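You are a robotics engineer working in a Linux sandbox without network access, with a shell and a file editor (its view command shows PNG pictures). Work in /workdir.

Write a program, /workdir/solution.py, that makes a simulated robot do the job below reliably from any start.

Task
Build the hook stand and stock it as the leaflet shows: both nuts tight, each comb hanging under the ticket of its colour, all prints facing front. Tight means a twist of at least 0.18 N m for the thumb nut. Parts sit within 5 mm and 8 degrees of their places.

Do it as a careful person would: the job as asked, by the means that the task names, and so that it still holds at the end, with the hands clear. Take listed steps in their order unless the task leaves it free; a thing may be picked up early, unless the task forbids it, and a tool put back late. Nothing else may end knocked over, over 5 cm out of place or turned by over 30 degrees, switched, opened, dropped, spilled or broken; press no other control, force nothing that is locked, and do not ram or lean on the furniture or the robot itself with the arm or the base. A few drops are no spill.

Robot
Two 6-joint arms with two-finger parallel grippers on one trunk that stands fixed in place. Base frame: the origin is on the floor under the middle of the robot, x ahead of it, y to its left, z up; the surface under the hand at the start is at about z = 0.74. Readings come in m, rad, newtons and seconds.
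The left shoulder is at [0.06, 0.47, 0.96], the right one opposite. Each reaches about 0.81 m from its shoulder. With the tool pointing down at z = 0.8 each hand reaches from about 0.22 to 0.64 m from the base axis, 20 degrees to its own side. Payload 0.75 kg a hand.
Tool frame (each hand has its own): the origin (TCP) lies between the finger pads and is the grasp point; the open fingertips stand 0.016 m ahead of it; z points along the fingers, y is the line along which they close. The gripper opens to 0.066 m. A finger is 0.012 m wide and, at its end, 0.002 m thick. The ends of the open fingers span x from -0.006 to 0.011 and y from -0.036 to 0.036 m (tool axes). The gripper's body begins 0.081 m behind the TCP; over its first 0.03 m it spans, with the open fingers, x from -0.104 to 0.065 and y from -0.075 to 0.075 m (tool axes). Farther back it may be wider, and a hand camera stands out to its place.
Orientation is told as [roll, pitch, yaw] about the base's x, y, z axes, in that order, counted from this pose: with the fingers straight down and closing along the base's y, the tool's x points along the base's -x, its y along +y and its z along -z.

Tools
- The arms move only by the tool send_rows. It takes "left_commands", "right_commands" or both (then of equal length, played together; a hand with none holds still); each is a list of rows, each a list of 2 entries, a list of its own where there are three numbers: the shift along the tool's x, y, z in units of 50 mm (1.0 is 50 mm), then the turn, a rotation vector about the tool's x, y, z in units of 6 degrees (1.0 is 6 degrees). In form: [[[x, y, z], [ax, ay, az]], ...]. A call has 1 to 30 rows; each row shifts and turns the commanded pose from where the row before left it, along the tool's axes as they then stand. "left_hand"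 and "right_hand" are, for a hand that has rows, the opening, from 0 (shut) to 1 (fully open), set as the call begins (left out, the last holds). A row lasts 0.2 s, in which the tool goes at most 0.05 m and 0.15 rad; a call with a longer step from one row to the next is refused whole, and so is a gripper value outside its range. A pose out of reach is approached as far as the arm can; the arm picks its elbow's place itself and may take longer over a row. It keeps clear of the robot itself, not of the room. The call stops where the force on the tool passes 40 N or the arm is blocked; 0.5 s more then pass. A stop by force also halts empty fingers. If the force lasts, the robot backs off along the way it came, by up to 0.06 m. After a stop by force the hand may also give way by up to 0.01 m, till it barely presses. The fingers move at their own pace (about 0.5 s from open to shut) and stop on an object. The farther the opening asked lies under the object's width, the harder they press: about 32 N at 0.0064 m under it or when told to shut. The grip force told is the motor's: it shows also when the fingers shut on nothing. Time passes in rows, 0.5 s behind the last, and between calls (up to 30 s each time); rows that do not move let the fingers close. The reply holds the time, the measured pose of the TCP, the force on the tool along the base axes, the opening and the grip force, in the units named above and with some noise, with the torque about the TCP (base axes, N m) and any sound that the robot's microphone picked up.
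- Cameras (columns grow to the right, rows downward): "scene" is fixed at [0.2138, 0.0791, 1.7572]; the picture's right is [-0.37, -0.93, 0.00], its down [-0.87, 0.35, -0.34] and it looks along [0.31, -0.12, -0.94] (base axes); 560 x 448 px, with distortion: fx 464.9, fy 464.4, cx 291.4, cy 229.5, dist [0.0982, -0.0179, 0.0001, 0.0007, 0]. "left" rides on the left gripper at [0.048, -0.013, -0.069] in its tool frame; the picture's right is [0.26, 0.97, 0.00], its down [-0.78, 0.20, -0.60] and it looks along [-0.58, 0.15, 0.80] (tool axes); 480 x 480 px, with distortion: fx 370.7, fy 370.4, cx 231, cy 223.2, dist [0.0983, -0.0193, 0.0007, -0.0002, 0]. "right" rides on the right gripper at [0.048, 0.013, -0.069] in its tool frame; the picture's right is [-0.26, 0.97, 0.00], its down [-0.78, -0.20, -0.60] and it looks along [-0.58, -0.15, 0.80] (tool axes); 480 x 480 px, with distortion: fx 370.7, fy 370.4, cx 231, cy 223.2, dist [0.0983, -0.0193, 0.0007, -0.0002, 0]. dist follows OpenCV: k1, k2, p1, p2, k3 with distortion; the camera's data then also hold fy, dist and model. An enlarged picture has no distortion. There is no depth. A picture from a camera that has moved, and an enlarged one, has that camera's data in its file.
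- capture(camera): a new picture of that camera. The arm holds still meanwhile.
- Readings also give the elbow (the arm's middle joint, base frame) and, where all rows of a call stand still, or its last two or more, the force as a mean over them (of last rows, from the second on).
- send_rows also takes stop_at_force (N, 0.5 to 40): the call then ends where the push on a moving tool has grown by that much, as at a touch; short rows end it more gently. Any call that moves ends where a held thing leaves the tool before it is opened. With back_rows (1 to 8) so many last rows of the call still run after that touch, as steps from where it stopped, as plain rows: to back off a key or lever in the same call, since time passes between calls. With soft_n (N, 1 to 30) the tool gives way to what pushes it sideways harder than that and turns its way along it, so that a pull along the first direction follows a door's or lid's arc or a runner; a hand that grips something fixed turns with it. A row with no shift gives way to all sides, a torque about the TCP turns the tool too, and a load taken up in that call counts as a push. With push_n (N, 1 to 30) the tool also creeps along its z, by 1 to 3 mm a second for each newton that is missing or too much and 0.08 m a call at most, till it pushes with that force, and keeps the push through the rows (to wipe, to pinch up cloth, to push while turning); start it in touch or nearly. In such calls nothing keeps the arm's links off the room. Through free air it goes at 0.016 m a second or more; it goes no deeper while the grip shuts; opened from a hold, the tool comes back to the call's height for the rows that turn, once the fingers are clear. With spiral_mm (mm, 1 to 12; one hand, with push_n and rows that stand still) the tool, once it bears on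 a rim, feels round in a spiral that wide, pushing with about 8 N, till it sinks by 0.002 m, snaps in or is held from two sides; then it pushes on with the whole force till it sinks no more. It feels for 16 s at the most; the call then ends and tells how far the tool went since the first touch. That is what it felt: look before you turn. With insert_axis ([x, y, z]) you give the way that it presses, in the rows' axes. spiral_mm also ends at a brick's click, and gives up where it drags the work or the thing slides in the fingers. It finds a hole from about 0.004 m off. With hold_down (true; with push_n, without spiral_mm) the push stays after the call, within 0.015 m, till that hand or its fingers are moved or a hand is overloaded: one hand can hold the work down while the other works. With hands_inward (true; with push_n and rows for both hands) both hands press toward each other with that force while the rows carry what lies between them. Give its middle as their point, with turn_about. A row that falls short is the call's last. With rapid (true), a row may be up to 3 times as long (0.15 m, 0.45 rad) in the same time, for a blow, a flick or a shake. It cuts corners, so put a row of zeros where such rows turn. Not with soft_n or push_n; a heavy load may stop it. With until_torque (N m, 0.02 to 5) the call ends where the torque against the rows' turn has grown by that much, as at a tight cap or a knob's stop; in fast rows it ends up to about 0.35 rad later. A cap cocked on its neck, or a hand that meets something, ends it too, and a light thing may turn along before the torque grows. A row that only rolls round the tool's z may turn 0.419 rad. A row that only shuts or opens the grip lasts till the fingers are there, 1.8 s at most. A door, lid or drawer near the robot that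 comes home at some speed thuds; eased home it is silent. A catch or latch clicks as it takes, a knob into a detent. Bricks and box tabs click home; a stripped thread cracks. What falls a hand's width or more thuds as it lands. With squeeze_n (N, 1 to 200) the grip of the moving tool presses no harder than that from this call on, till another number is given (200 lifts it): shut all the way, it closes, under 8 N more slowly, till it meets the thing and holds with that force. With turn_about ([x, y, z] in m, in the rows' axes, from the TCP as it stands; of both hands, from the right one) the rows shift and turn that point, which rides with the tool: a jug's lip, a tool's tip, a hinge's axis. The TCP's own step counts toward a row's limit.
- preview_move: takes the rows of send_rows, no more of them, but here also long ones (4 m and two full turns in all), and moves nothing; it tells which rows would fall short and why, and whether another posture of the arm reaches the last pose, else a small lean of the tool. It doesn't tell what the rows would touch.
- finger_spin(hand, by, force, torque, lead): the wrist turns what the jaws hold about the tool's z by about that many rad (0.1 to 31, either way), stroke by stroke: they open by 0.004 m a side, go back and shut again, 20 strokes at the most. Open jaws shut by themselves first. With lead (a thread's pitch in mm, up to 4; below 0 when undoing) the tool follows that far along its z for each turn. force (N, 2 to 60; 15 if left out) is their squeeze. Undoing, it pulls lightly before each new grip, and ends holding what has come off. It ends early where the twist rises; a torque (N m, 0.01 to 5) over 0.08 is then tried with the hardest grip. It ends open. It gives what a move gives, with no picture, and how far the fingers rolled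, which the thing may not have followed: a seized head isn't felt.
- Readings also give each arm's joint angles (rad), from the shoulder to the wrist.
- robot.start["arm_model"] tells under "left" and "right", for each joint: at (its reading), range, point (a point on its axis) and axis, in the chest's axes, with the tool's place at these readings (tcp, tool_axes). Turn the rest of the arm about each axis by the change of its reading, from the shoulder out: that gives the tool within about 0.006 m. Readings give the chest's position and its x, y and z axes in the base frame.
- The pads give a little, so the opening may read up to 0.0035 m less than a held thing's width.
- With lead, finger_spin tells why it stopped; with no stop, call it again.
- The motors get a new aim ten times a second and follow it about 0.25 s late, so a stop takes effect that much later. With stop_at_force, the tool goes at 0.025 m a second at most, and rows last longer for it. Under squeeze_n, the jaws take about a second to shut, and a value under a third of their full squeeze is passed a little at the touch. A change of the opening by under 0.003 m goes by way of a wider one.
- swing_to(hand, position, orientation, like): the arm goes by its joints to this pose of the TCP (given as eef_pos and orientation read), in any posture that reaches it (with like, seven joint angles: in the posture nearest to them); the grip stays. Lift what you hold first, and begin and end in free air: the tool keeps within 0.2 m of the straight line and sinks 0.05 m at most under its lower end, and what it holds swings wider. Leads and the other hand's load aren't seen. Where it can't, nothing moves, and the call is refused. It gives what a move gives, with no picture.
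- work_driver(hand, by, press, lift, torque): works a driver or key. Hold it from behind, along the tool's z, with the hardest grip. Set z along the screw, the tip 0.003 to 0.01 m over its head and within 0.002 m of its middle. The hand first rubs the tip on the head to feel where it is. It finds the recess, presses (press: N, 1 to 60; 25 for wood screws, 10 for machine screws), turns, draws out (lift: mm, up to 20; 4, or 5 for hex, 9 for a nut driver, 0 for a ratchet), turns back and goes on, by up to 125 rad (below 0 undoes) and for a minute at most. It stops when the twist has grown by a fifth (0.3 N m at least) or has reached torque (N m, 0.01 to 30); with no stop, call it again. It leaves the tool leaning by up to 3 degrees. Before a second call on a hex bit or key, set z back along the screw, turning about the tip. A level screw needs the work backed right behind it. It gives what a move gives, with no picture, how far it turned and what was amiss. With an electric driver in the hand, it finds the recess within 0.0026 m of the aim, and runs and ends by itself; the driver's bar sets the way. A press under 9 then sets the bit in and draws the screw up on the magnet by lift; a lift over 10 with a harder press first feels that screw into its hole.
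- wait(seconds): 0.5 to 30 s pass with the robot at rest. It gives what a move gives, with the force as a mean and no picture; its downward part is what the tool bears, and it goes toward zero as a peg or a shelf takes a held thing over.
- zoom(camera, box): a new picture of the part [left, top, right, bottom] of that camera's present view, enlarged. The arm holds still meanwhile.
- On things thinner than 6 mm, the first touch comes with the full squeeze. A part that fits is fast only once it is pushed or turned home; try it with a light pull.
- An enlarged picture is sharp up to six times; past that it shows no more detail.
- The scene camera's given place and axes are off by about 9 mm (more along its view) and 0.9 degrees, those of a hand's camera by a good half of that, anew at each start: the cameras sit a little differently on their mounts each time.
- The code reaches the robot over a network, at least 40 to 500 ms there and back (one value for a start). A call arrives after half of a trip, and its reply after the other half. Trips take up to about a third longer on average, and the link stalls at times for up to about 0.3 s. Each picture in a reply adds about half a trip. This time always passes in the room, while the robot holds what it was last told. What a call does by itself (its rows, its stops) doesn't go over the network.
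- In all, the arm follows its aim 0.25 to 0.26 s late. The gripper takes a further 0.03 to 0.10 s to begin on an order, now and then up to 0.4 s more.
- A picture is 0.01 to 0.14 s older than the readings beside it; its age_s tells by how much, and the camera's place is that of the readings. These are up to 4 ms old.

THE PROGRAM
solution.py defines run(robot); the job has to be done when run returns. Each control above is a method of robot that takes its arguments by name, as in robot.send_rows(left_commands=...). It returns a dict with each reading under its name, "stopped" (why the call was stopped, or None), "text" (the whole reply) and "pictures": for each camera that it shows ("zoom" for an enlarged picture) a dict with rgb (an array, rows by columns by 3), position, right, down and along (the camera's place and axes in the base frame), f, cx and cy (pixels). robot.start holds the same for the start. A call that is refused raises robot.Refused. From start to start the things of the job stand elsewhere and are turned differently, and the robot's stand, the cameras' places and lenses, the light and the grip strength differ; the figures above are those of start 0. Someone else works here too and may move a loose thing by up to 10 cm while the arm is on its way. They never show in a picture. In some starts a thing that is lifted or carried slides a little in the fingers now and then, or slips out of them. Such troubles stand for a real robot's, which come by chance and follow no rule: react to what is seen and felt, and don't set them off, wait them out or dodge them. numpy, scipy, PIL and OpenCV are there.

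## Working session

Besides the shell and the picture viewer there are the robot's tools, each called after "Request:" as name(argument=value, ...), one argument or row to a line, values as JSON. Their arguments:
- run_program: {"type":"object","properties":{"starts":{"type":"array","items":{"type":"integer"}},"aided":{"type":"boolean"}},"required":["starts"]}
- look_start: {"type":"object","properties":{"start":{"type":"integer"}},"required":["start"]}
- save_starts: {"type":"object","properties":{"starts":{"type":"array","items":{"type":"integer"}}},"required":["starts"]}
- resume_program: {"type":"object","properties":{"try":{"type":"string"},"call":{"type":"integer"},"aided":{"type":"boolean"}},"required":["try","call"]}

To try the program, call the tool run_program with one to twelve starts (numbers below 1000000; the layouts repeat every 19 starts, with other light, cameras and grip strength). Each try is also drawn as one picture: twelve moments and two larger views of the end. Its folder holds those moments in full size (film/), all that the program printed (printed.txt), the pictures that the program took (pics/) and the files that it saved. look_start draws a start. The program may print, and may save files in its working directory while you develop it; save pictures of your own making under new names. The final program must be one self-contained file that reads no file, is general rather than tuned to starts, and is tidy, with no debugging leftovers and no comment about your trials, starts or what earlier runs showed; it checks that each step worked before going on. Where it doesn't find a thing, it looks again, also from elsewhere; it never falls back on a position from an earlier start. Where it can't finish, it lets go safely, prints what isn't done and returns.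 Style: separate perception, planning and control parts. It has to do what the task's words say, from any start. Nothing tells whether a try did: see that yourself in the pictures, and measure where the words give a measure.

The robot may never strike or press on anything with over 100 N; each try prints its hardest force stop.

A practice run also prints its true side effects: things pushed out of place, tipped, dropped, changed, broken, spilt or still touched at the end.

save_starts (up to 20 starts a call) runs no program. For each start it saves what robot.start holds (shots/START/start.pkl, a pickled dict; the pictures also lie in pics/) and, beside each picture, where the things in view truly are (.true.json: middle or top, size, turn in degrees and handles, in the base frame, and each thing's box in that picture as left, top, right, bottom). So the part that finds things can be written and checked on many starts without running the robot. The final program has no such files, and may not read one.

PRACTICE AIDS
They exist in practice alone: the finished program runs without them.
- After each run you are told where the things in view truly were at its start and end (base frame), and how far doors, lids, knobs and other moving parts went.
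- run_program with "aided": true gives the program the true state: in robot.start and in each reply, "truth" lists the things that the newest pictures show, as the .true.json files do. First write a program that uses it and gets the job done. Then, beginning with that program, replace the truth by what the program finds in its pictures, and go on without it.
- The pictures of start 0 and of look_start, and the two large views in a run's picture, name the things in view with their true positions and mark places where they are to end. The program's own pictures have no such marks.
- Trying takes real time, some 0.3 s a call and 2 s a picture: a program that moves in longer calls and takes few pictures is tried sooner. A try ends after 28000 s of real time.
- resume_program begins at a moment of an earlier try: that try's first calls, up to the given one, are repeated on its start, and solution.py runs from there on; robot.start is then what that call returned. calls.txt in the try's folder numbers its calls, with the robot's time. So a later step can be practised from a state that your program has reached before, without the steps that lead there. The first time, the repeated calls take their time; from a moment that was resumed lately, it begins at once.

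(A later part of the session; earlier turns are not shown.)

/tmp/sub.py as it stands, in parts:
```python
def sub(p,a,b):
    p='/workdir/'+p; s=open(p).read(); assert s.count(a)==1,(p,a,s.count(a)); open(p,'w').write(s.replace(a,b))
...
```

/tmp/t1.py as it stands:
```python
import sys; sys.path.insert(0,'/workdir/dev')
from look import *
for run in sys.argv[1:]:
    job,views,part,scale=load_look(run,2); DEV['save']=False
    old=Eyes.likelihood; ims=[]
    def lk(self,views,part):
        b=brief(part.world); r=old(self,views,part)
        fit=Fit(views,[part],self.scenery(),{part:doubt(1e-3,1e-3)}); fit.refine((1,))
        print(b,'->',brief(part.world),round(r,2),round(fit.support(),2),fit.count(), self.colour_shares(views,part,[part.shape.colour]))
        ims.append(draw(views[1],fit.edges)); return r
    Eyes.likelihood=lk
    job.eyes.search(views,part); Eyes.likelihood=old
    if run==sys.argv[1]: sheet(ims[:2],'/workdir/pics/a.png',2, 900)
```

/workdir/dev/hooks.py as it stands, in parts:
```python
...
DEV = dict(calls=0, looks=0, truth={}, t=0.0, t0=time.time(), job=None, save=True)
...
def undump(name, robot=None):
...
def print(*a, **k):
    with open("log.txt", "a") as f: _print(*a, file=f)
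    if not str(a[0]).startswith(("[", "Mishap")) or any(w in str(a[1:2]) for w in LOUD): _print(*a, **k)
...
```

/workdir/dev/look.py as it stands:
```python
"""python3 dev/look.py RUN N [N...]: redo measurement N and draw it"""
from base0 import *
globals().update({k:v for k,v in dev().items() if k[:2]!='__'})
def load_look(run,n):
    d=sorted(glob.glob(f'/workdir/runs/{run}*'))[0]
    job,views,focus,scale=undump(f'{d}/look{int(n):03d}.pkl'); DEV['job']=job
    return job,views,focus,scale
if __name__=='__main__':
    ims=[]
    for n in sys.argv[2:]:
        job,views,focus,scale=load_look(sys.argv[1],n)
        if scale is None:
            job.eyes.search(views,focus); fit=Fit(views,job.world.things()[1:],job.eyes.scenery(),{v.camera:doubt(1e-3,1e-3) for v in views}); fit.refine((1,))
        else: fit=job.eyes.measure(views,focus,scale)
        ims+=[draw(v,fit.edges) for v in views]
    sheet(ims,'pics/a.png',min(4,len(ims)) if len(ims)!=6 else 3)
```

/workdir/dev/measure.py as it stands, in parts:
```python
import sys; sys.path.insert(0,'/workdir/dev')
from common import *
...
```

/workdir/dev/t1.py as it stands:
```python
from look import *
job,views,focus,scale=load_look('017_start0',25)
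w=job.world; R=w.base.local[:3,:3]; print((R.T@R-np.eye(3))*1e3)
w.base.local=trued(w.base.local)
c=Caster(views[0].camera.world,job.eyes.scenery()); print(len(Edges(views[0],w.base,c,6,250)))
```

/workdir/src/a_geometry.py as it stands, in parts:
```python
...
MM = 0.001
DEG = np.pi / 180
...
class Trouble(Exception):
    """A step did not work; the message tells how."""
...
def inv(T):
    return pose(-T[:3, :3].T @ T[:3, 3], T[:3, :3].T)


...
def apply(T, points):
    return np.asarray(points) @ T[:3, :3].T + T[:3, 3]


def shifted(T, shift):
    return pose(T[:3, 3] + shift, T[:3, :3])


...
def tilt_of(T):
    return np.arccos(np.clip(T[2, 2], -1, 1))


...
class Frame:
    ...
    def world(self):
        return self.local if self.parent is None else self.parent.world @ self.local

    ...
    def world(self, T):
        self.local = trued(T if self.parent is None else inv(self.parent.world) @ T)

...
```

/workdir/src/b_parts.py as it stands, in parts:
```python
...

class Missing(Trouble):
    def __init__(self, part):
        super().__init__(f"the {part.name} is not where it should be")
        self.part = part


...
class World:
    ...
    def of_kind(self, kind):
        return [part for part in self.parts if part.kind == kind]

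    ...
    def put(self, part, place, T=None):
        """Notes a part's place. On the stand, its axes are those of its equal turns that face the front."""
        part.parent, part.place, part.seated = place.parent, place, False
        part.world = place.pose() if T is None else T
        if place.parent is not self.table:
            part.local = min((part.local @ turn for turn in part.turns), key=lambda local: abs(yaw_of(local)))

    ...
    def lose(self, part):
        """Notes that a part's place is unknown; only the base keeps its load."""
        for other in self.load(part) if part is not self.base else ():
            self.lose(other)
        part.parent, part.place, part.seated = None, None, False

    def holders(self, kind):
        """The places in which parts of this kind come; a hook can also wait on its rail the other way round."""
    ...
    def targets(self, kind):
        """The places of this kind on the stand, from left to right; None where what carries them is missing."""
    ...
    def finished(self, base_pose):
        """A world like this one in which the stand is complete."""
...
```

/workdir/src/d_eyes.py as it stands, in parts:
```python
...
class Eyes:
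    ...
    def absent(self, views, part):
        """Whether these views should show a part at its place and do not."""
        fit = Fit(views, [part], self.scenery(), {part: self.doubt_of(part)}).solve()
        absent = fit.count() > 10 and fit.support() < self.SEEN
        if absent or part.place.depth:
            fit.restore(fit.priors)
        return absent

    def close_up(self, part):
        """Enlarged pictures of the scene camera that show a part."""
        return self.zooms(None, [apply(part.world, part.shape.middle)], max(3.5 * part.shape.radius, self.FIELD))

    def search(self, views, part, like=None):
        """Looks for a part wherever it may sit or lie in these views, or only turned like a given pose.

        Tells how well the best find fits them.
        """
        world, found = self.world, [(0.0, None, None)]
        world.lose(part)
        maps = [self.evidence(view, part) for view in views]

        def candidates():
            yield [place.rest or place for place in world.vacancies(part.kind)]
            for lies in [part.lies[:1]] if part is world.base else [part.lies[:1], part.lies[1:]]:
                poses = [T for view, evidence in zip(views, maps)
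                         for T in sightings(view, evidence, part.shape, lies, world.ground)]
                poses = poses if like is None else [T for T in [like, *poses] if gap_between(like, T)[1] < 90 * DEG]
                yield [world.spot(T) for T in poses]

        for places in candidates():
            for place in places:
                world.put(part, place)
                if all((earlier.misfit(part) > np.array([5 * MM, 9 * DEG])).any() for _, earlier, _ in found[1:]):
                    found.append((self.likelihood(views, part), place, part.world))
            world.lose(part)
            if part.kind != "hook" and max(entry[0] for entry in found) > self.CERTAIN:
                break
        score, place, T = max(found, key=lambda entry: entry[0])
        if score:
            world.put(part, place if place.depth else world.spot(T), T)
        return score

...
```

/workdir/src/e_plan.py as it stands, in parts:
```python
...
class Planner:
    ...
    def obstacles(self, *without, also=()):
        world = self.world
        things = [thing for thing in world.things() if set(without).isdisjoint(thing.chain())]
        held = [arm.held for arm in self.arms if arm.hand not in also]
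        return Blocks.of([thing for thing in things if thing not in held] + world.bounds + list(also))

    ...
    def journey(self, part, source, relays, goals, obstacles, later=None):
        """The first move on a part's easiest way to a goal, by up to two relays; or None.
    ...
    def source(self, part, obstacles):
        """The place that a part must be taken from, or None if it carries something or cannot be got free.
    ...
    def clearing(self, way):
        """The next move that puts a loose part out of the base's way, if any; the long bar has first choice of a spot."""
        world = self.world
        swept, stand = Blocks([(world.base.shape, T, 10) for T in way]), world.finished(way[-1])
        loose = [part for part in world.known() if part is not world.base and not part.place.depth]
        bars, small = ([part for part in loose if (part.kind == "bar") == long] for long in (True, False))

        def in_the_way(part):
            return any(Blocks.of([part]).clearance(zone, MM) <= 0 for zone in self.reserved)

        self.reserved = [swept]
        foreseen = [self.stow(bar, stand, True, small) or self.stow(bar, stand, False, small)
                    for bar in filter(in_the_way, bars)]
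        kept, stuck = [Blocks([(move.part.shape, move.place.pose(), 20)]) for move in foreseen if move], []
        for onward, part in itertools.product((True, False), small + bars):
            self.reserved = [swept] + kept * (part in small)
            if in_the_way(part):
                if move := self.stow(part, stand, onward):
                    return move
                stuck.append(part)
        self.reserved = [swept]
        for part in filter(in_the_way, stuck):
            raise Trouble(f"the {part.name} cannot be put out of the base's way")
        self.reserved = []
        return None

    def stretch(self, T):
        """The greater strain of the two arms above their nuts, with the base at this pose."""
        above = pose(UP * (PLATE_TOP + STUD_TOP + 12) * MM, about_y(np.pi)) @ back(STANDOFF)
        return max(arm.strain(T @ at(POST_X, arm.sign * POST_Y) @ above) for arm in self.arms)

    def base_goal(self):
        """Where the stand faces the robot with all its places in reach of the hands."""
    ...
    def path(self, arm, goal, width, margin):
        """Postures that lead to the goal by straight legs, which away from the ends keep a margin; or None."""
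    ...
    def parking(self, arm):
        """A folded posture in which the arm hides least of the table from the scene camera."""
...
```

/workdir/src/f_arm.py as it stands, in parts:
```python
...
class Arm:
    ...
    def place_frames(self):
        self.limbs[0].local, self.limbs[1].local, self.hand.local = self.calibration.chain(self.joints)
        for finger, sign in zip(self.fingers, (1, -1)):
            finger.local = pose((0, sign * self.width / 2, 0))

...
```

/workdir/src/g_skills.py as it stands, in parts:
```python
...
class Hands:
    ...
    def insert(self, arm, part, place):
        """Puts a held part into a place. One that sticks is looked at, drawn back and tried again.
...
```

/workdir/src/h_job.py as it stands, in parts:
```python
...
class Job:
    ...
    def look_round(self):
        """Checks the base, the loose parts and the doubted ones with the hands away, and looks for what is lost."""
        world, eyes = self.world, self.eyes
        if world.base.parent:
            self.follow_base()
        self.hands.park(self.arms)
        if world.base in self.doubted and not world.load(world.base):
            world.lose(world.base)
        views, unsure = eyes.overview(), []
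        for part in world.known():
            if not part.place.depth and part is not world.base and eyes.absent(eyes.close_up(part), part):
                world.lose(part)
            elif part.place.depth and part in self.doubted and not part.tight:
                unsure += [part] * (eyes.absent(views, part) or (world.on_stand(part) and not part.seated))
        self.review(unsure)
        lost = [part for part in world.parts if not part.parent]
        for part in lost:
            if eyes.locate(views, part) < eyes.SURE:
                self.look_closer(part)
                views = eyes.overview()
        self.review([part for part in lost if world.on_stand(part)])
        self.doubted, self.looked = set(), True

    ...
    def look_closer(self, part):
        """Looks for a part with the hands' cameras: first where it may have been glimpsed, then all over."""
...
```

```bash
cd /workdir && cat src/g_skills.py; cat dev/dry.py
```

```text
# ======================================================================================
# Control: taking parts and putting them in
# ======================================================================================

class Hands:
    """Carries out the planner's moves, looking before and after each touch."""
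    STROKE, TWIST = 2.7, 0.28

    def __init__(self, world, arms, eyes, planner):
        self.world, self.arms, self.eyes, self.planner = world, arms, eyes, planner

    def go(self, arm, goal, width=None, first=True):
        """Takes an arm to a posture. The other arm makes way if it has to; a tight way is the last resort."""
        planner, widest, other = self.planner, max(arm.width, width or 0), self.planner.other(arm)
        idle = first and not other.held and not other.opening and not self.parked(other)
        crowded = idle and planner.posture(arm, goal, widest).clearance(Blocks.of(other.body), 30 * MM) < 25 * MM
        path = None if crowded else planner.path(arm, goal, widest, 20 * MM)
        if path is None and idle:
            self.go(other, planner.parking(other), first=False)
            path = planner.path(arm, goal, widest, 20 * MM)
        path = path or planner.path(arm, goal, widest, 8 * MM) or planner.path(arm, goal, widest, 0.0)
        if path is None:
            raise Trouble(f"there is no free way for the {arm.side} arm")
        for joints in path:
            arm.follow([joints], 0.7 if arm.held else 1.0, width)

    def travel(self, arm, T, width=None):
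        self.go(arm, arm.calibration.joints_for(T), width)

    def parked(self, arm):
        return np.abs(arm.joints - self.planner.parking(arm)).max() < 0.1

    def park(self, arms):
        for arm in arms:
            if not self.parked(arm):
                self.go(arm, self.planner.parking(arm))

    def approach(self, arm, part, grasp, opening):
        """Brings the open fingers round a part. From close by, a long part looks the same when it is shifted along."""
        planned = part.world
        self.travel(arm, planned @ grasp @ back(STANDOFF), max(LOOK_WIDTH, opening))
        for distances in ((24 * MM, 14 * MM), (8 * MM, 3 * MM, 0.0)):
            if not part.place.depth and part.shape.radius > 0.1:
                self.eyes.follow(part, self.eyes.SURE)
            views = [self.eyes.capture(arm)]
            if not part.place.depth:
                views += self.eyes.zooms(None, [apply(part.world @ grasp, PINCH)], 0.2)
            if not (self.eyes.sight(views, part) or arm.opening or self.eyes.colours_place(views, part)):
                raise Missing(part)
            shift, turn = gap_between(planned @ grasp, part.world @ grasp)
            if shift > 10 * MM or turn > 12 * DEG:
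                raise Moved(f"the {part.name} lies otherwise than thought")
            if not arm.opening:
                arm.opening = opening
                arm.follow(arm.line(part.world @ grasp @ back(STANDOFF - 8 * MM)), 0.5, opening)
            arm.creep(part.world @ grasp @ back(distance) for distance in distances)
        for _ in range(2):
            if np.linalg.norm(apply(arm.hand.world, PINCH) - apply(part.world @ grasp, PINCH)) > 1.8 * MM:
                arm.step_to(part.world @ grasp)

    def grip(self, move):
        arm, part = move.arm, move.part
        self.approach(arm, part, move.grasp, move.openings[0])
        arm.shut()
        if not self.has_hold(move) or arm.width > move.width + 3.5 * MM:
            raise Trouble(f"the fingers did not close on the {part.name} as they should")

    @staticmethod
    def has_hold(move):
        return move.arm.width > max(move.width - 5 * MM, 0.6 * MM)

    def slide(self, moves, way):
        """Draws the base through these poses; the hands aim ahead of it by as much as it takes to move it."""
        base = self.world.base
        for move in moves:
            self.grip(move)
        holds = {move.arm: inv(base.world) @ move.arm.hand.world for move in moves}
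        ahead, limit = np.zeros(6), doubt((35, 35, 0), (0, 0, 10)).sizes
        for T in [*way[1:], *[way[-1]] * 4]:
            free = steer({arm: twisted(T, ahead) @ hold for arm, hold in holds.items()})
            self.world.lay(base, self.held_base(holds))
            error = twist_between(base.world, T)
            if not free or np.linalg.norm(error[:3]) > 35 * MM or self.near(base.world, way[-1], 0.4):
                break
            ahead = np.clip(ahead + 0.6 * error, -limit, limit)
        steer({arm: arm.hand.world for arm in holds})
        for move in moves:
            self.withdraw(move.arm)

    @staticmethod
    def near(T, goal, scale=1.0):
        shift, turn = gap_between(T, goal)
        return shift < 12 * MM * scale and turn < 3 * DEG * scale

    @staticmethod
    def held_base(holds):
        """The level pose of the base that agrees best with the hands that hold it."""
        own = np.array([hold[:3, 3] + side * Y for hold in holds.values() for side in (-0.01, 0.01)])
        seen = np.array([apply(arm.hand.world @ inv(hold), points)
                         for (arm, hold), points in zip(holds.items(), own.reshape(-1, 2, 3))]).reshape(-1, 3)
        own, seen = (points[:, :2] @ [1, 1j] for points in (own, seen))
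        turn = np.angle(np.vdot(own - own.mean(), seen - seen.mean()))
        origin = seen.mean() - own.mean() * np.exp(1j * turn)
        return pose((origin.real, origin.imag, TABLE_HEIGHT), about_z(turn))

    def pick(self, move):
        arm, part = move.arm, move.part
        self.grip(move)
        arm.dock = move.source.turned(part.local)
        self.take_hold(arm, part, move.grasp)
        self.undock(move)

    def undock(self, move):
        """Draws a held part out along the way of its place; off a wire it goes in short steps."""
        arm, part, place, hand = move.arm, move.part, move.arm.dock, move.arm.hand.world
        now, lag = max(place.progress(part), 0), arm.lag
        if place.play > 1:
            self.glide(arm, part, place, [*np.arange(now + 3.4 * MM, place.depth + 8 * MM, 8 * MM), place.length])
        else:
            lifts = [shifted(hand, place.offset(s) - place.offset(now)) for s in place.marks[place.marks > now]]
            arm.follow(arm.line(*lifts), 0.25)
        if not self.has_hold(move):
            raise Missing(part)
        if place.progress(part) < place.depth - 3 * MM:
            arm.ease(lag)
            raise Trouble(f"the {part.name} does not come out")
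        arm.dock = arm.opening = None

    @staticmethod
    def take_hold(arm, part, grasp):
        """Notes that a part is held: the pads have centred it and turned it square to themselves."""
        part.attach(arm.hand)
        part.place, part.seated, arm.held = None, False, part
        error = twist_between(pose(PINCH), part.local @ grasp @ pose(PINCH)) * [1, 0, 1, 0, 1, 0]
        part.local = twisted(pose(PINCH), error) @ inv(grasp @ pose(PINCH))

    @staticmethod
    def withdraw(arm):
        opening, arm.opening = arm.opening, None
        arm.set_width(opening)
        arm.follow(arm.line(arm.hand.world @ back(STANDOFF)), 0.35)

    def watch(self, arm, part, place, wide):
        """Measures a held part against a place with all three cameras.

        The hand's own camera looks along the sign's slot, and mixes up its edges once the sign is close over it.
        """
        eyes, watcher = self.eyes, self.planner.other(arm)
        tips = (apply(part.world, part.tips) + apply(place.pose(place.depth), part.tips)) / 2
        views = eyes.zooms(None, tips, eyes.FIELD) + eyes.zooms(watcher, tips, eyes.FIELD)
        views += [eyes.capture(watcher)] if wide else []
        views += [] if place.rest and place.progress(part) < 25 * MM else [eyes.capture(arm)]
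        if not eyes.sight(views, part, None if place.parent is self.world.table else place.parent):
            raise Missing(part)

    @staticmethod
    def offsets(part, place):
        """How far each tip of a held part lies beside the way."""
        return apply(part.world, part.tips) - apply(place.pose(place.progress(part)), part.tips)

    def distances(self, part, place):
        """How far along the way each tip of a held part is."""
        rises = self.offsets(part, place)[:, 2]
        return place.progress(part) + rises - rises.mean()

    def glide(self, arm, part, place, distances):
        """Steps along the way; a small error is only partly taken out, lest the sticky joints hunt."""
        point = apply(part.local, part.tips.mean(0))
        lean = min(0.5 * DEG, 0.5 * MM / (np.ptp(part.tips, axis=0).max() / 2 + 1e-6))

        def aim(distance):
            error = self.offsets(part, place).mean(0)
            return shifted(place.pose(distance), 0.2 * error * (np.linalg.norm(error) < 1.5 * MM)) @ inv(part.local)

        arm.creep(map(aim, distances), point, lean)

    def line_up(self, arm, part, place):
        """Brings a held part to just before the mouth of a place."""
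        for attempt in range(4):
            steps = place.depth + np.array([30, 20, 13, 8.5, 5.5, 3.5]) * MM
            self.glide(arm, part, place, steps[steps < place.progress(part) - MM])
            if not attempt:
                self.watch(arm, part, place, False)
            for left in (3, 2, 1, 0):
                error, distance = np.linalg.norm(self.offsets(part, place), axis=1).max(), place.progress(part)
                if error < (0.8 + 0.25 * attempt) * MM * place.play:
                    return
                if left and distance > place.depth + 0.8 * MM:
                    self.glide(arm, part, place, [max(distance - MM, place.depth + 0.3 * MM)])
            self.glide(arm, part, place, [place.depth + 14 * MM])
        raise Trouble(f"the {part.name} could not be lined up")

    def push_home(self, arm, part, place):
        """Goes on along the way till the part is home or stuck, and eases off; gives the distance that is left."""
        stalls, lag = 0, arm.lag
        for _ in range(30):
            before, hindmost = place.progress(part), self.distances(part, place).max()
            inside = place.depth - before
            step = 3 * MM * (1 + stalls) if inside < 5 * MM or stalls else np.clip(before - MM, 3 * MM, 9 * MM)
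            if place.play > 1:
                self.glide(arm, part, place, [max(before - step, 2.4 * MM)])
            elif inside < 1.5 * MM or place.rest:
                self.glide(arm, part, place, [before - step])
            else:
                arm.step_to(shifted(arm.hand.world, place.offset(before - step) - place.offset(before)))
            after = place.progress(part)
            if place.play > 1 and after < 4.4 * MM and np.linalg.norm(self.offsets(part, place)) < 1.6 * MM:
                return 0.0
            stalls = stalls + 1 if hindmost - self.distances(part, place).max() < MM else 0
            lag = lag if stalls else arm.lag
            gently = part.kind == "nut" or place.rest or after < place.enough
            if stalls >= (1 if after < 1.5 * MM else 2 if gently else 3) or after < -1.5 * MM:
                break
        if stalls:
            arm.ease(lag)
        return place.progress(part)

    def probe(self, arm, nut, place):
        """A nut has hardly any lead-in, so it is tried with light touches farther and farther round the stud."""
        for k in range(1, 8):
            aside = place.turned(shifted(place.seat, about_z(2.4 * k) @ X * 0.75 * MM * k ** 0.5))
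            self.glide(arm, nut, aside, place.depth + np.array([5, 3.5, 2.5]) * MM)
            if self.push_home(arm, nut, aside) < place.enough:
                return True
        return False

    def insert(self, arm, part, place):
        """Puts a held part into a place. One that sticks is looked at, drawn back and tried again.

        A sign is always looked at, as it tips in the fingers if one end lands on the rim; then it is aimed farther
        toward its other end.
        """
        watcher, tried = self.planner.other(arm), None
        for attempt in range(4):
            if attempt % 2 == 0:
                lookout = self.planner.lookout(watcher, part, place, tried)
                if lookout is not None:
                    self.travel(watcher, lookout, watcher.FULL_WIDTH)
                tried = watcher.hand.world
            self.watch(arm, part, place, True)
            if np.abs(self.offsets(part, place)).max() > 8 * MM:
                self.glide(arm, part, place, [place.length])
                self.watch(arm, part, place, True)
            self.line_up(arm, part, place)
            home, grasp = self.push_home(arm, part, place) < place.enough, inv(part.local)
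            if not place.rest and (home or (part.kind == "nut" and self.probe(arm, part, place))):
                return
            self.watch(arm, part, place, False)
            distances = self.distances(part, place)
            if distances.max() < place.enough:
                return
            self.glide(arm, part, place, np.arange(place.progress(part), place.depth + 14 * MM, 7 * MM)[1:])
            self.take_hold(arm, part, grasp)
            if place.rest and np.ptp(distances) > 2 * MM:
                place = place.turned(shifted(place.seat, unit(part.tips[distances.argmin()]) * 1.5 * MM))
        raise Trouble(f"the {part.name} does not go in")

    def set_down(self, arm, part, place):
        views = [self.eyes.capture(arm)] + self.eyes.close_up(part)
        if not self.eyes.sight(views, part):
            raise Missing(part)
        self.glide(arm, part, place, [12 * MM, 6 * MM])
        self.push_home(arm, part, place)

    def start_thread(self, arm, nut, place):
        """Gives a nut its first stroke; tells how many turns that was."""
        self.park([self.planner.other(arm)])
        start = arm.joints[5]
        arm.roll(self.STROKE, 0.25, until_torque=0.15)
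        self.world.put(nut, place, place.pose(place.progress(nut)))
        arm.held = arm.dock = None
        return (arm.joints[5] - start) / (2 * np.pi)

    def regrip(self, move, angle, squeeze):
        """Opens the fingers round a nut, turns the wrist back to an angle and shuts them on the stud's axis."""
        arm, nut = move.arm, move.part
        arm.set_width(arm.opening)
        arm.roll(angle)
        aim = nut.world @ at(yaw=wrap(yaw_of(arm.hand.world @ inv(move.grasp)) - yaw_of(nut.world)) / DEG) @ move.grasp
        for _ in range(2):
            if np.linalg.norm((aim - arm.hand.world)[:3, 3] * [1, 1, 0.6]) > 1.8 * MM:
                arm.step_to(aim, PINCH * UP, 1.5 * DEG)
        arm.shut(squeeze)
        if arm.width < move.width - 6 * MM:
            raise Missing(nut)

    def tighten(self, move, least_turns):
        """Spins a nut down with light, long strokes of the wrist, and pulls it tight with a slow one.

        A pull that ends too soon may have felt only the wrist's friction, so it has to end so three times in a row.
        """
        arm, nut, spun, stops = move.arm, move.part, 0.0, 0
        for _ in range(18):
            self.regrip(move, -self.STROKE, 12)
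            binds = arm.roll(self.STROKE, 0.3, until_torque=0.1)
            turns = (arm.joints[5] + self.STROKE) / (2 * np.pi)
            spun, stops = spun + turns, stops * (turns < 0.1)
            nut.world = nut.place.pose(max(nut.place.progress(nut) - turns * PITCH * MM, MM))
            if binds:
                self.regrip(move, np.clip(arm.joints[5], -2.0, 1.2), 200)
                start = arm.joints[5]
                stopped, pull = arm.roll(arm.command[5] + 1.1, 0.04, until_torque=self.TWIST), arm.joints[5] - start
                spun, stops = spun + pull / (2 * np.pi), (stops + 1) * stopped
                if stops > 2 or (stopped and pull > 0.1 and spun > least_turns):
                    break
        else:
            raise Trouble("the nut does not get tight")
        if spun < least_turns:
            raise Trouble("the nut binds before it is down")
        nut.world, nut.seated = nut.place.pose(), True
        self.withdraw(arm)

    @staticmethod
    def right(arm, sign, hand, attempt):
        """Pushes a sign that leans in its slot upright with the front finger, a little farther at each attempt.

        The hand leans over more as it goes, so that its body comes no nearer to the combs.
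        """
        slot = sign.place.pose()
        tip = PINCH + np.array([0, -np.sign(hand[:3, 1] @ slot[:3, 0]) * arm.opening / 2, 5 * MM])
        goal = apply(slot, np.array([3 * attempt * MM, apply(inv(slot) @ hand, tip)[1], 28 * MM]))
        twist = np.concatenate([goal - apply(hand, tip), -10 * DEG * slot[:3, 1]])
        way = [arm.off_stop(twisted(hand @ pose(tip), twist * share) @ pose(-tip)) for share in (0.3, 0.6, 0.85, 1.0)]
        if attempt:
            arm.creep(way[0] @ back(distance * MM) for distance in (30, 18, 8, 0))
        arm.set_width(arm.opening)
        arm.creep(way)

    def retake(self, move, place, hand, held_at):
        """Takes out a sign that sits askew. The fingers close where they held it before, and draw it forward again."""
        arm, sign = move.arm, move.part
        arm.opening = LOOK_WIDTH
        arm.set_width(arm.opening)
        arm.creep(hand @ back(distance * MM) for distance in (30, 18, 8, 0))
        arm.shut()
        sign.world = held_at @ pose(rotation=rot(X * (sign.world[2, 1] - held_at[2, 1])))
        arm.dock = place
        self.take_hold(arm, sign, inv(held_at) @ hand)
        self.undock(move)
        raise Trouble("the sign went in askew")

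    def release(self, move):
        """Lets a held part go in the place where it is docked; one that went in aslant is nudged till it drops."""
        arm, part = move.arm, move.part
        place, held_at, hand, opening = arm.dock, part.world, arm.hand.world, arm.opening
        if place.depth:
            self.world.put(part, place.rest or place)
        else:
            self.world.lay(part, shifted(place.pose(), self.offsets(part, place).mean(0)))
        arm.held = arm.dock = None
        for attempt in range(3 if place.rest else 1):
            if place.rest:
                arm.opening = opening
                self.right(arm, part, hand, attempt)
            self.withdraw(arm)
            if self.check(arm, part, held_at):
                break
            if place.rest and (attempt == 2 or abs(part.world[2, 1]) > 1.5 * DEG):
                self.retake(move, place, hand, held_at)

    def check(self, arm, part, held_at):
        """Looks at a part that was just let go, and tells whether it sits well."""
        eyes, points = self.eyes, apply(part.world, np.vstack([part.shape.middle, part.tips]))
        views = eyes.zooms(None, points, eyes.FIELD) + [eyes.capture(arm)]
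        views += eyes.zooms(self.planner.other(arm), points, eyes.FIELD) if part.place.depth else []
        if not eyes.sight(views, part, or_at=held_at):
            raise Missing(part)
        part.seated = part.place.holds(part)
        return part.seated

    def deliver(self, move):
        arm, part, place = move.arm, move.part, move.place
        self.travel(arm, place.pose(place.length) @ inv(part.local))
        arm.dock, arm.opening = place, move.openings[1]
        if not place.depth:
            self.set_down(arm, part, place)
        else:
            self.insert(arm, part, place)
        if part.kind == "nut" and place.depth:
            self.tighten(move, THREAD_TURNS - 0.7 - self.start_thread(arm, part, place))
        else:
            self.release(move)

    def carry(self, move):
        """Takes a part to a place. A nut that is on its stud already is eased by a stroke and screwed down again."""
        arm, part = move.arm, move.part
        if part.kind == "nut" and part.place.depth:
            self.approach(arm, part, move.grasp, move.openings[0])
            self.regrip(move, self.STROKE, 200)
            arm.roll(-self.STROKE, 0.15)
            self.tighten(move, 0.0)
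        else:
            self.pick(move)
            self.deliver(move)

    def disengage(self, move):
        """After a mishap, gets the hands clear of the places; a part that is caught in one is left there."""
        for arm in self.arms:
            part = arm.held
            if part and not self.has_hold(move):
                self.world.lose(part)
                arm.held = arm.dock = None
                arm.opening = arm.opening and min(arm.width + 8 * MM, arm.opening)
            elif part and arm.dock and arm.dock.progress(part) < max(arm.dock.depth - 3 * MM, 3 * MM):
                self.release(move)
            elif part and arm.dock:
                self.undock(move)
            if not arm.held and arm.opening:
                self.withdraw(arm)
"""Dry run: real planner and job, ideal arms, no vision after the survey.  dry.py N|STATEFILE [fault seed]"""
from base0 import *
import time, traceback, os
dev(); from base0 import *
g['say']=lambda *a: LOG.append(" ".join(map(str,a)))
LOG=[]
arg=sys.argv[1]; seed=int(sys.argv[2]) if len(sys.argv)>2 else None
rng=np.random.default_rng(seed)
W={}
def send(self, rows, width=None, **o):
    DEV['calls']+=1
    self.joints=self.command-self.lead-self.lag; self.joints=self.command-self.lead-self.lag; self.reply=dict(self.reply); self.reply['stopped']=None
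    if width is not None: self.width=max(min(width,.066), W.get(self.side,0)-.0009 if width==0 else 0)
    if o.get('until_torque') in (0.1,0.28) and (o['until_torque']>.2 or rng.random()<.08): self.reply['stopped']='torque grew'; self.place_frames(); self.forget_command(); raise Trouble('torque')
    if seed is not None and self.held and rng.random()<.002: self.width=0.0; LOG.append('FAULT slip'); W['drop']=self.held
    self.place_frames()
def steer(aims):
    for a,T in aims.items(): a.joints=a.command=a.calibration.joints_for(T); a.sense=np.zeros(6); a.lag=np.zeros(6); a.place_frames()
    return True
g['steer']=steer
if not arg.endswith('.pkl'):
    j=Job(Hybrid(arg)); DEV['job']=j; Arm.send=send; j.survey()
    0 and print(arg,[(p.name,(apply(inv(j.world.table.world),p.world[:3,3])*1e3).round().tolist()) for p in j.world.known() if not p.place.depth],'doubted',[p.name for p in j.doubted])
else:
    j=undump(arg,None); DEV['job']=j; j.mishaps=Trouble,; Arm.send=send
    for p in j.world.parts: p.tips=np.array(KINDS[p.kind].tips)*MM
    for a in j.arms: a.forget_command()
grip=Hands.grip
def grip2(self,m): W[m.arm.side]=m.width; return grip(self,m)
Hands.grip=grip2
class F:
    def __init__(s,focus): s.seen={p:.8 for p in focus}
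    def spread(s,*a): return np.zeros(6)
DEV['fit']=F([])
def follow_base(self,part,least):
    if part is self.world.base and seed is not None and self.world.load(self.world.base) and rng.random()<.15:
        b=self.world.base; d=np.array([rng.uniform(0,.09),rng.uniform(-.02,.02),0,0,0,rng.normal()*.1]); self.world.lay(b,twisted(j.planner.base_goal(),d)); LOG.append('FAULT base moved')
    return True
Eyes.follow=follow_base
def sight(self,views,part,carrier=None,or_at=None):
    if W.get('drop') is part: return False
    return not (seed is not None and rng.random()<.01)
def locate(self,views,part):
    W.pop('drop',None); w=self.world; w.lose(part)
    vac=w.vacancies(part.kind)
    if part.kind in FLAT or part.kind=='upright': w.put(part,vac[0])
    else: sp=j.planner.spots(part,j.planner.obstacles(part)); w.put(part,sp[rng.integers(len(sp))])
    return .9
Eyes.capture=lambda s,a=None:None; Eyes.zooms=lambda s,*a:[]; Eyes.measure=lambda s,v,focus=(),scale=1:F(focus); Eyes.sight=sight
Eyes.calibrate=lambda *a:True; Eyes.absent=lambda s,v,p: seed is not None and rng.random()<.1; Eyes.locate=locate
NAME=os.path.basename(arg).split('.')[0].replace('dry_','').split('@')[0]; os.makedirs('/tmp/dry',exist_ok=True)
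adv=Job.advance; K=[0]
def advance(self):
    if not arg.endswith('.pkl') or arg.endswith('@0.pkl'):
        for a in self.arms: a.robot=None
        self.eyes.robot=None; dump(f'/tmp/dry/{NAME}@{K[0]}.pkl',self); LOG.append(f'STEP {K[0]}'); K[0]+=1
    return adv(self)
Job.advance=advance
t=time.time(); DEV['row']=2 if seed is None else 99
try: j.work(); j.leave()
except Halt: pass
except Exception as e: print('FAILED',repr(e),[f'{f.name}:{f.lineno}' for f in traceback.extract_tb(e.__traceback__) if f.name not in ('_','<lambda>')][-4:])
open(f'/tmp/dry/{NAME}_{seed}.txt','w').write("\n".join(LOG))
print(NAME,'steps',K[0],'calls',DEV['calls'],f'{time.time()-t:.0f}s',' '.join((l.split()[1][:3] if l.split()[2] in('left','right') else l.split()[2][:3])+l.split(' cost ')[0].split()[-1][0].upper()+l.split(' cost ')[1][:3] if l.startswith('CARRY') else l[:5] for l in LOG if l.startswith(('CARRY','SLIDE','TROUB','FAULT'))))
```

```bash
cd /workdir && cat > /tmp/e1.py <<'E'
import sys; sys.path.insert(0,'dev')
from sub import *
sub('src/d_eyes.py','''        for places in candidates():
            for place in places:
''','''        def credit(entry):
            """Only a hook falls over easily, so another part has to fit much better if it is to have done so."""
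            return entry[0] and entry[0] * (0.75 if part.kind != "hook" and tilt_of(entry[2]) > 45 * DEG else 1.0)

        for places in candidates():
            for place in places:
''')
sub('src/d_eyes.py','''        score, place, T = max(found, key=lambda entry: entry[0])''','''        score, place, T = max(found, key=credit)''')
sub('src/b_parts.py','''class Missing(Trouble):
    def __init__(self, part):
        super().__init__(f"the {part.name} is not where it should be")
        self.part = part
''','''class Amiss(Trouble):
    """A trouble that casts doubt on what is known of one part."""

    def __init__(self, part, how):
        super().__init__(f"the {part.name} {how}")
        self.part = part


class Missing(Amiss):
    def __init__(self, part):
        super().__init__(part, "is not where it should be")
''')
sub('src/e_plan.py','''raise Trouble(f"the {part.name} cannot be put out of the base's way")''','''raise Amiss(part, "cannot be put out of the base's way")''')
sub('src/h_job.py','''            if not part.place.depth and part is not world.base and eyes.absent(eyes.close_up(part), part):
                world.lose(part)
            elif part.place.depth and part in self.doubted and not part.tight:
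''','''            if not part.place.depth and part is not world.base:
                if eyes.absent(eyes.close_up(part), part):
                    world.lose(part)
                elif part in self.doubted and self.in_a_row == 3:
                    self.look_closer(part)
            elif part.place.depth and part in self.doubted and not part.tight:
''')
E
python3 /tmp/e1.py && ./batch.sh 58 - none 12 30 && python3 /tmp/t1.py 053_start242 | tail -1
(for s in 261 305 307 312; do timeout 280 python3 dev/dry.py runs/053_start$s/state*.pkl | sed "s/^/$s /"; done > /tmp/d1.txt 2>&1 &
for s in 314 320 311 321; do timeout 280 python3 dev/dry.py runs/053_start$s/state*.pkl | sed "s/^/$s /"; done > /tmp/d2.txt 2>&1; wait); cat /tmp/d1.txt /tmp/d2.txt
```

```text
[0 0s 3r]  search1 bar 0.63 [293.96 100.78 740.03   0.81   0.01] 3.1s
261 Mishap: the nut does not get tight.
261 The stand is built and stocked.
261 state0009 steps 0 calls 795 51s nutL4.0 nutR6.2 barR10. SLIDE SLIDE SLIDE uprL0.5 uprL0.0 panL0.0 barR3.9 nutL0.5 TROUB nutL0.6 nutR1.4 hooR3.9 hooL2.4 hooR3.2 hooR1.0 hooR0.6 comR2.4 comR0.9 comR0.7 comR0.4 ticL0.2 ticL0.1 ticL0.0 ticL0.0 sigL0.6
305 Mishap: the nut does not get tight.
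305 The stand is built and stocked.
305 state0009 steps 0 calls 825 50s nutR5.9 nutR6.4 barR5.6 SLIDE uprL2.9 uprR1.8 uprL0.1 panL0.9 barR0.4 nutL1.4 nutR1.1 TROUB nutR0.6 hooR0.6 hooR0.3 hooR0.2 hooR0.2 comR0.5 comR0.4 comR0.3 comR0.3 ticL2.9 ticR0.2 ticL1.5 ticL0.5 ticL0.3 sigL2.0
307 Mishap: the nut does not get tight.
307 The stand is built and stocked.
307 state0012 steps 0 calls 908 59s hooR4.2 hooR0.8 nutR4.3 nutL8.0 barR5.5 SLIDE SLIDE uprL3.2 uprR1.8 uprL0.6 panL1.3 barR0.5 nutL1.6 TROUB nutL2.4 nutR0.7 hooR0.6 hooR0.3 hooR0.2 hooR0.2 comR0.9 comR0.4 comR2.0 comR0.4 ticL2.9 ticR0.2 ticL1.4 ticL0.6 ticL0.2 sigL2.6
312 Mishap: no sign can be brought to its place.
312 Mishap: no sign can be brought to its place.
312 state0008 steps 0 calls 720 59s nutR6.5 nutL4.2 barL10. SLIDE SLIDE uprL0.4 uprL0.0 panL0.0 barL1.9 nutL0.6 nutR1.6 hooR3.8 hooL2.3 hooR3.2 hooR1.0 hooR0.5 comR2.4 comR0.9 comR1.1 comR0.4 ticL0.2 ticL0.0 ticL0.0 ticL0.0 TROUB TROUB
314 The stand is built and stocked.
314 state0009 steps 0 calls 797 53s nutL4.2 nutR5.1 barR11. SLIDE SLIDE SLIDE SLIDE uprL0.4 uprL0.0 panL0.0 barR3.9 nutL0.5 nutR1.4 hooR4.0 hooL2.5 hooR3.0 hooR1.0 hooR0.5 comR2.2 comR0.8 comR1.1 comR0.4 ticL0.2 ticL0.1 ticL0.0 ticL0.0 sigL0.6
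320 Mishap: the nut does not get tight.
320 Mishap: the nut does not get tight.
320 Mishap: no hook can be brought to its place.
320 Mishap: no hook can be brought to its place.
320 state0012 steps 0 calls 599 24s nutR4.8 nutL5.1 barR5.3 SLIDE SLIDE uprL3.0 uprR1.8 uprL0.4 panL1.0 barR0.4 nutL1.4 TROUB nutL2.3 nutR1.1 TROUB nutR0.6 hooR0.5 hooR0.3 hooR0.2 TROUB TROUB
311 The stand is built and stocked.
311 state0009 steps 0 calls 718 53s nutL4.3 nutR4.2 barR7.1 SLIDE SLIDE uprL2.9 uprL0.1 panL0.2 barR1.4 nutL0.5 nutR0.6 hooR2.7 hooR0.9 hooR0.4 hooR0.3 comR0.7 comR0.6 comR0.5 comR0.3 ticL1.3 ticL0.5 ticL0.2 ticL0.0 sigL0.6
321 The stand is built and stocked.
321 state0008 steps 0 calls 722 55s nutR4.0 nutL4.0 barR7.3 SLIDE SLIDE uprL2.7 uprL0.1 panL0.2 barR1.8 nutL0.5 nutR0.5 hooR3.0 hooR0.9 hooR0.5 hooR0.3 comR0.7 comR0.5 comR0.6 comR0.4 ticL1.1 ticL0.4 ticL0.2 ticL0.0 sigL0.6
```

```bash
cd /workdir && cat > /tmp/t2.py <<'E'
import sys; sys.path.insert(0,'/workdir/dev')
from look import *
import glob
DEV['save']=False
for f in sorted(glob.glob('/workdir/runs/053*/state*.pkl'))+[sorted(glob.glob(d+'/state*.pkl'))[0] for d in sorted(glob.glob('/workdir/runs/05[0-2]*'))]:
    j=undump(f); DEV['job']=j; p=j.planner; w=j.world
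    G=p.base_goal(); kit=apply(inv(w.table.world),G[:3,3])*1e3
    out=[]
    for dx in (-12,0,12):
        st=w.finished(shifted(G,[dx*MM,0,0])); p.world=st; sign=st.of_kind('sign')[0]; st.put(sign,st.holders('sign')[0])
        for a in j.arms: a.joints=p.parking(a); a.place_frames()
        r=[]
        for p.daring in (False,True):
            obs=p.obstacles(sign); m=p.journey(sign,p.source(sign,obs),[],st.targets('sign'),obs); r.append(m and f"{m.arm.side[0]}{m.cost:.1f}")
            if m: break
        out.append(r)
    print(f.split('/')[3], int(f.split('/')[3].split('start')[1])%19, (G[:2,3]*1e3).round(), kit[:2].round(), f"{p.stretch(G):.2f}", out)
E
python3 /tmp/t2.py
```

```text
053_start242 14 [363.  83.] [-58. -24.] 0.59 [['l1.5'], ['l0.6'], ['l0.6']]
053_start261 14 [359.  91.] [-39. -24.] 0.59 [[None, 'l2.0'], ['l0.7'], ['l0.7']]
053_start280 14 [382.  68.] [ -4. -24.] 0.54 [['l0.7'], ['l0.7'], ['l0.7']]
053_start299 14 [363.  83.] [-50. -24.] 0.59 [['l1.5'], ['l0.7'], ['l0.7']]
053_start305 1 [352. -90.] [ 2. 14.] 0.60 [[None, 'l2.9'], ['l2.0'], ['l1.7']]
053_start307 3 [359. -89.] [-105.   14.] 0.61 [[None, 'l4.4'], ['l2.7'], ['l2.6']]
053_start311 7 [380.  -0.] [-30.   9.] 0.00 [['l0.6'], ['l0.6'], ['l0.6']]
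053_start312 8 [341. 101.] [-65. -24.] 0.59 [[None, 'l2.0'], [None, 'l2.0'], ['l1.2']]
053_start314 10 [359.  85.] [-47. -24.] 0.60 [[None, 'l2.0'], ['l0.7'], ['l0.7']]
053_start319 15 [387. -36.] [-85.  14.] 0.34 [['l2.7'], ['l2.4'], ['l0.8']]
053_start320 16 [347. -98.] [-69.  14.] 0.59 [[None, 'l4.6'], [None, 'l3.9'], ['l2.0']]
053_start321 17 [380.   0.] [-23.   0.] 0.03 [['l0.6'], ['l0.6'], ['l0.6']]
050_start201 11 [380.  -0.] [-56.   4.] 0.01 [['l0.6'], ['l0.6'], ['l0.6']]
050_start202 12 [380.  26.] [-76. -24.] 0.17 [['l0.6'], ['l0.6'], ['l0.6']]
050_start203 13 [379.  30.] [-30. -24.] 0.24 [['l0.6'], ['l0.6'], ['l0.6']]
050_start208 18 [381.  27.] [-24. -24.] 0.16 [['l0.6'], ['l0.6'], ['l0.6']]
051_start213 4 [380.  34.] [  4. -24.] 0.22 [['l0.7'], ['l0.7'], ['l0.7']]
051_start218 9 [380.  12.] [ 15. -24.] 0.05 [['l0.7'], ['l0.7'], ['l0.7']]
051_start220 11 [380.  -0.] [-31.   2.] 0.00 [['l0.6'], ['l0.6'], ['l0.6']]
051_start228 0 [392.   0.] [-85.   4.] 0.08 [['l3.0'], ['l2.4'], ['l0.7']]
052_start235 7 [380.  -0.] [-39.   9.] 0.00 [['l0.6'], ['l0.6'], ['l0.6']]
052_start238 10 [377.  70.] [-59. -24.] 0.60 [['l0.6'], ['l0.6'], ['l0.6']]
052_start242 14 [363.  83.] [-58. -24.] 0.59 [['l1.5'], ['l0.6'], ['l0.6']]
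052_start244 16 [357. -90.] [-60.  14.] 0.60 [[None, 'l3.2'], ['l1.6'], ['l1.7']]
```

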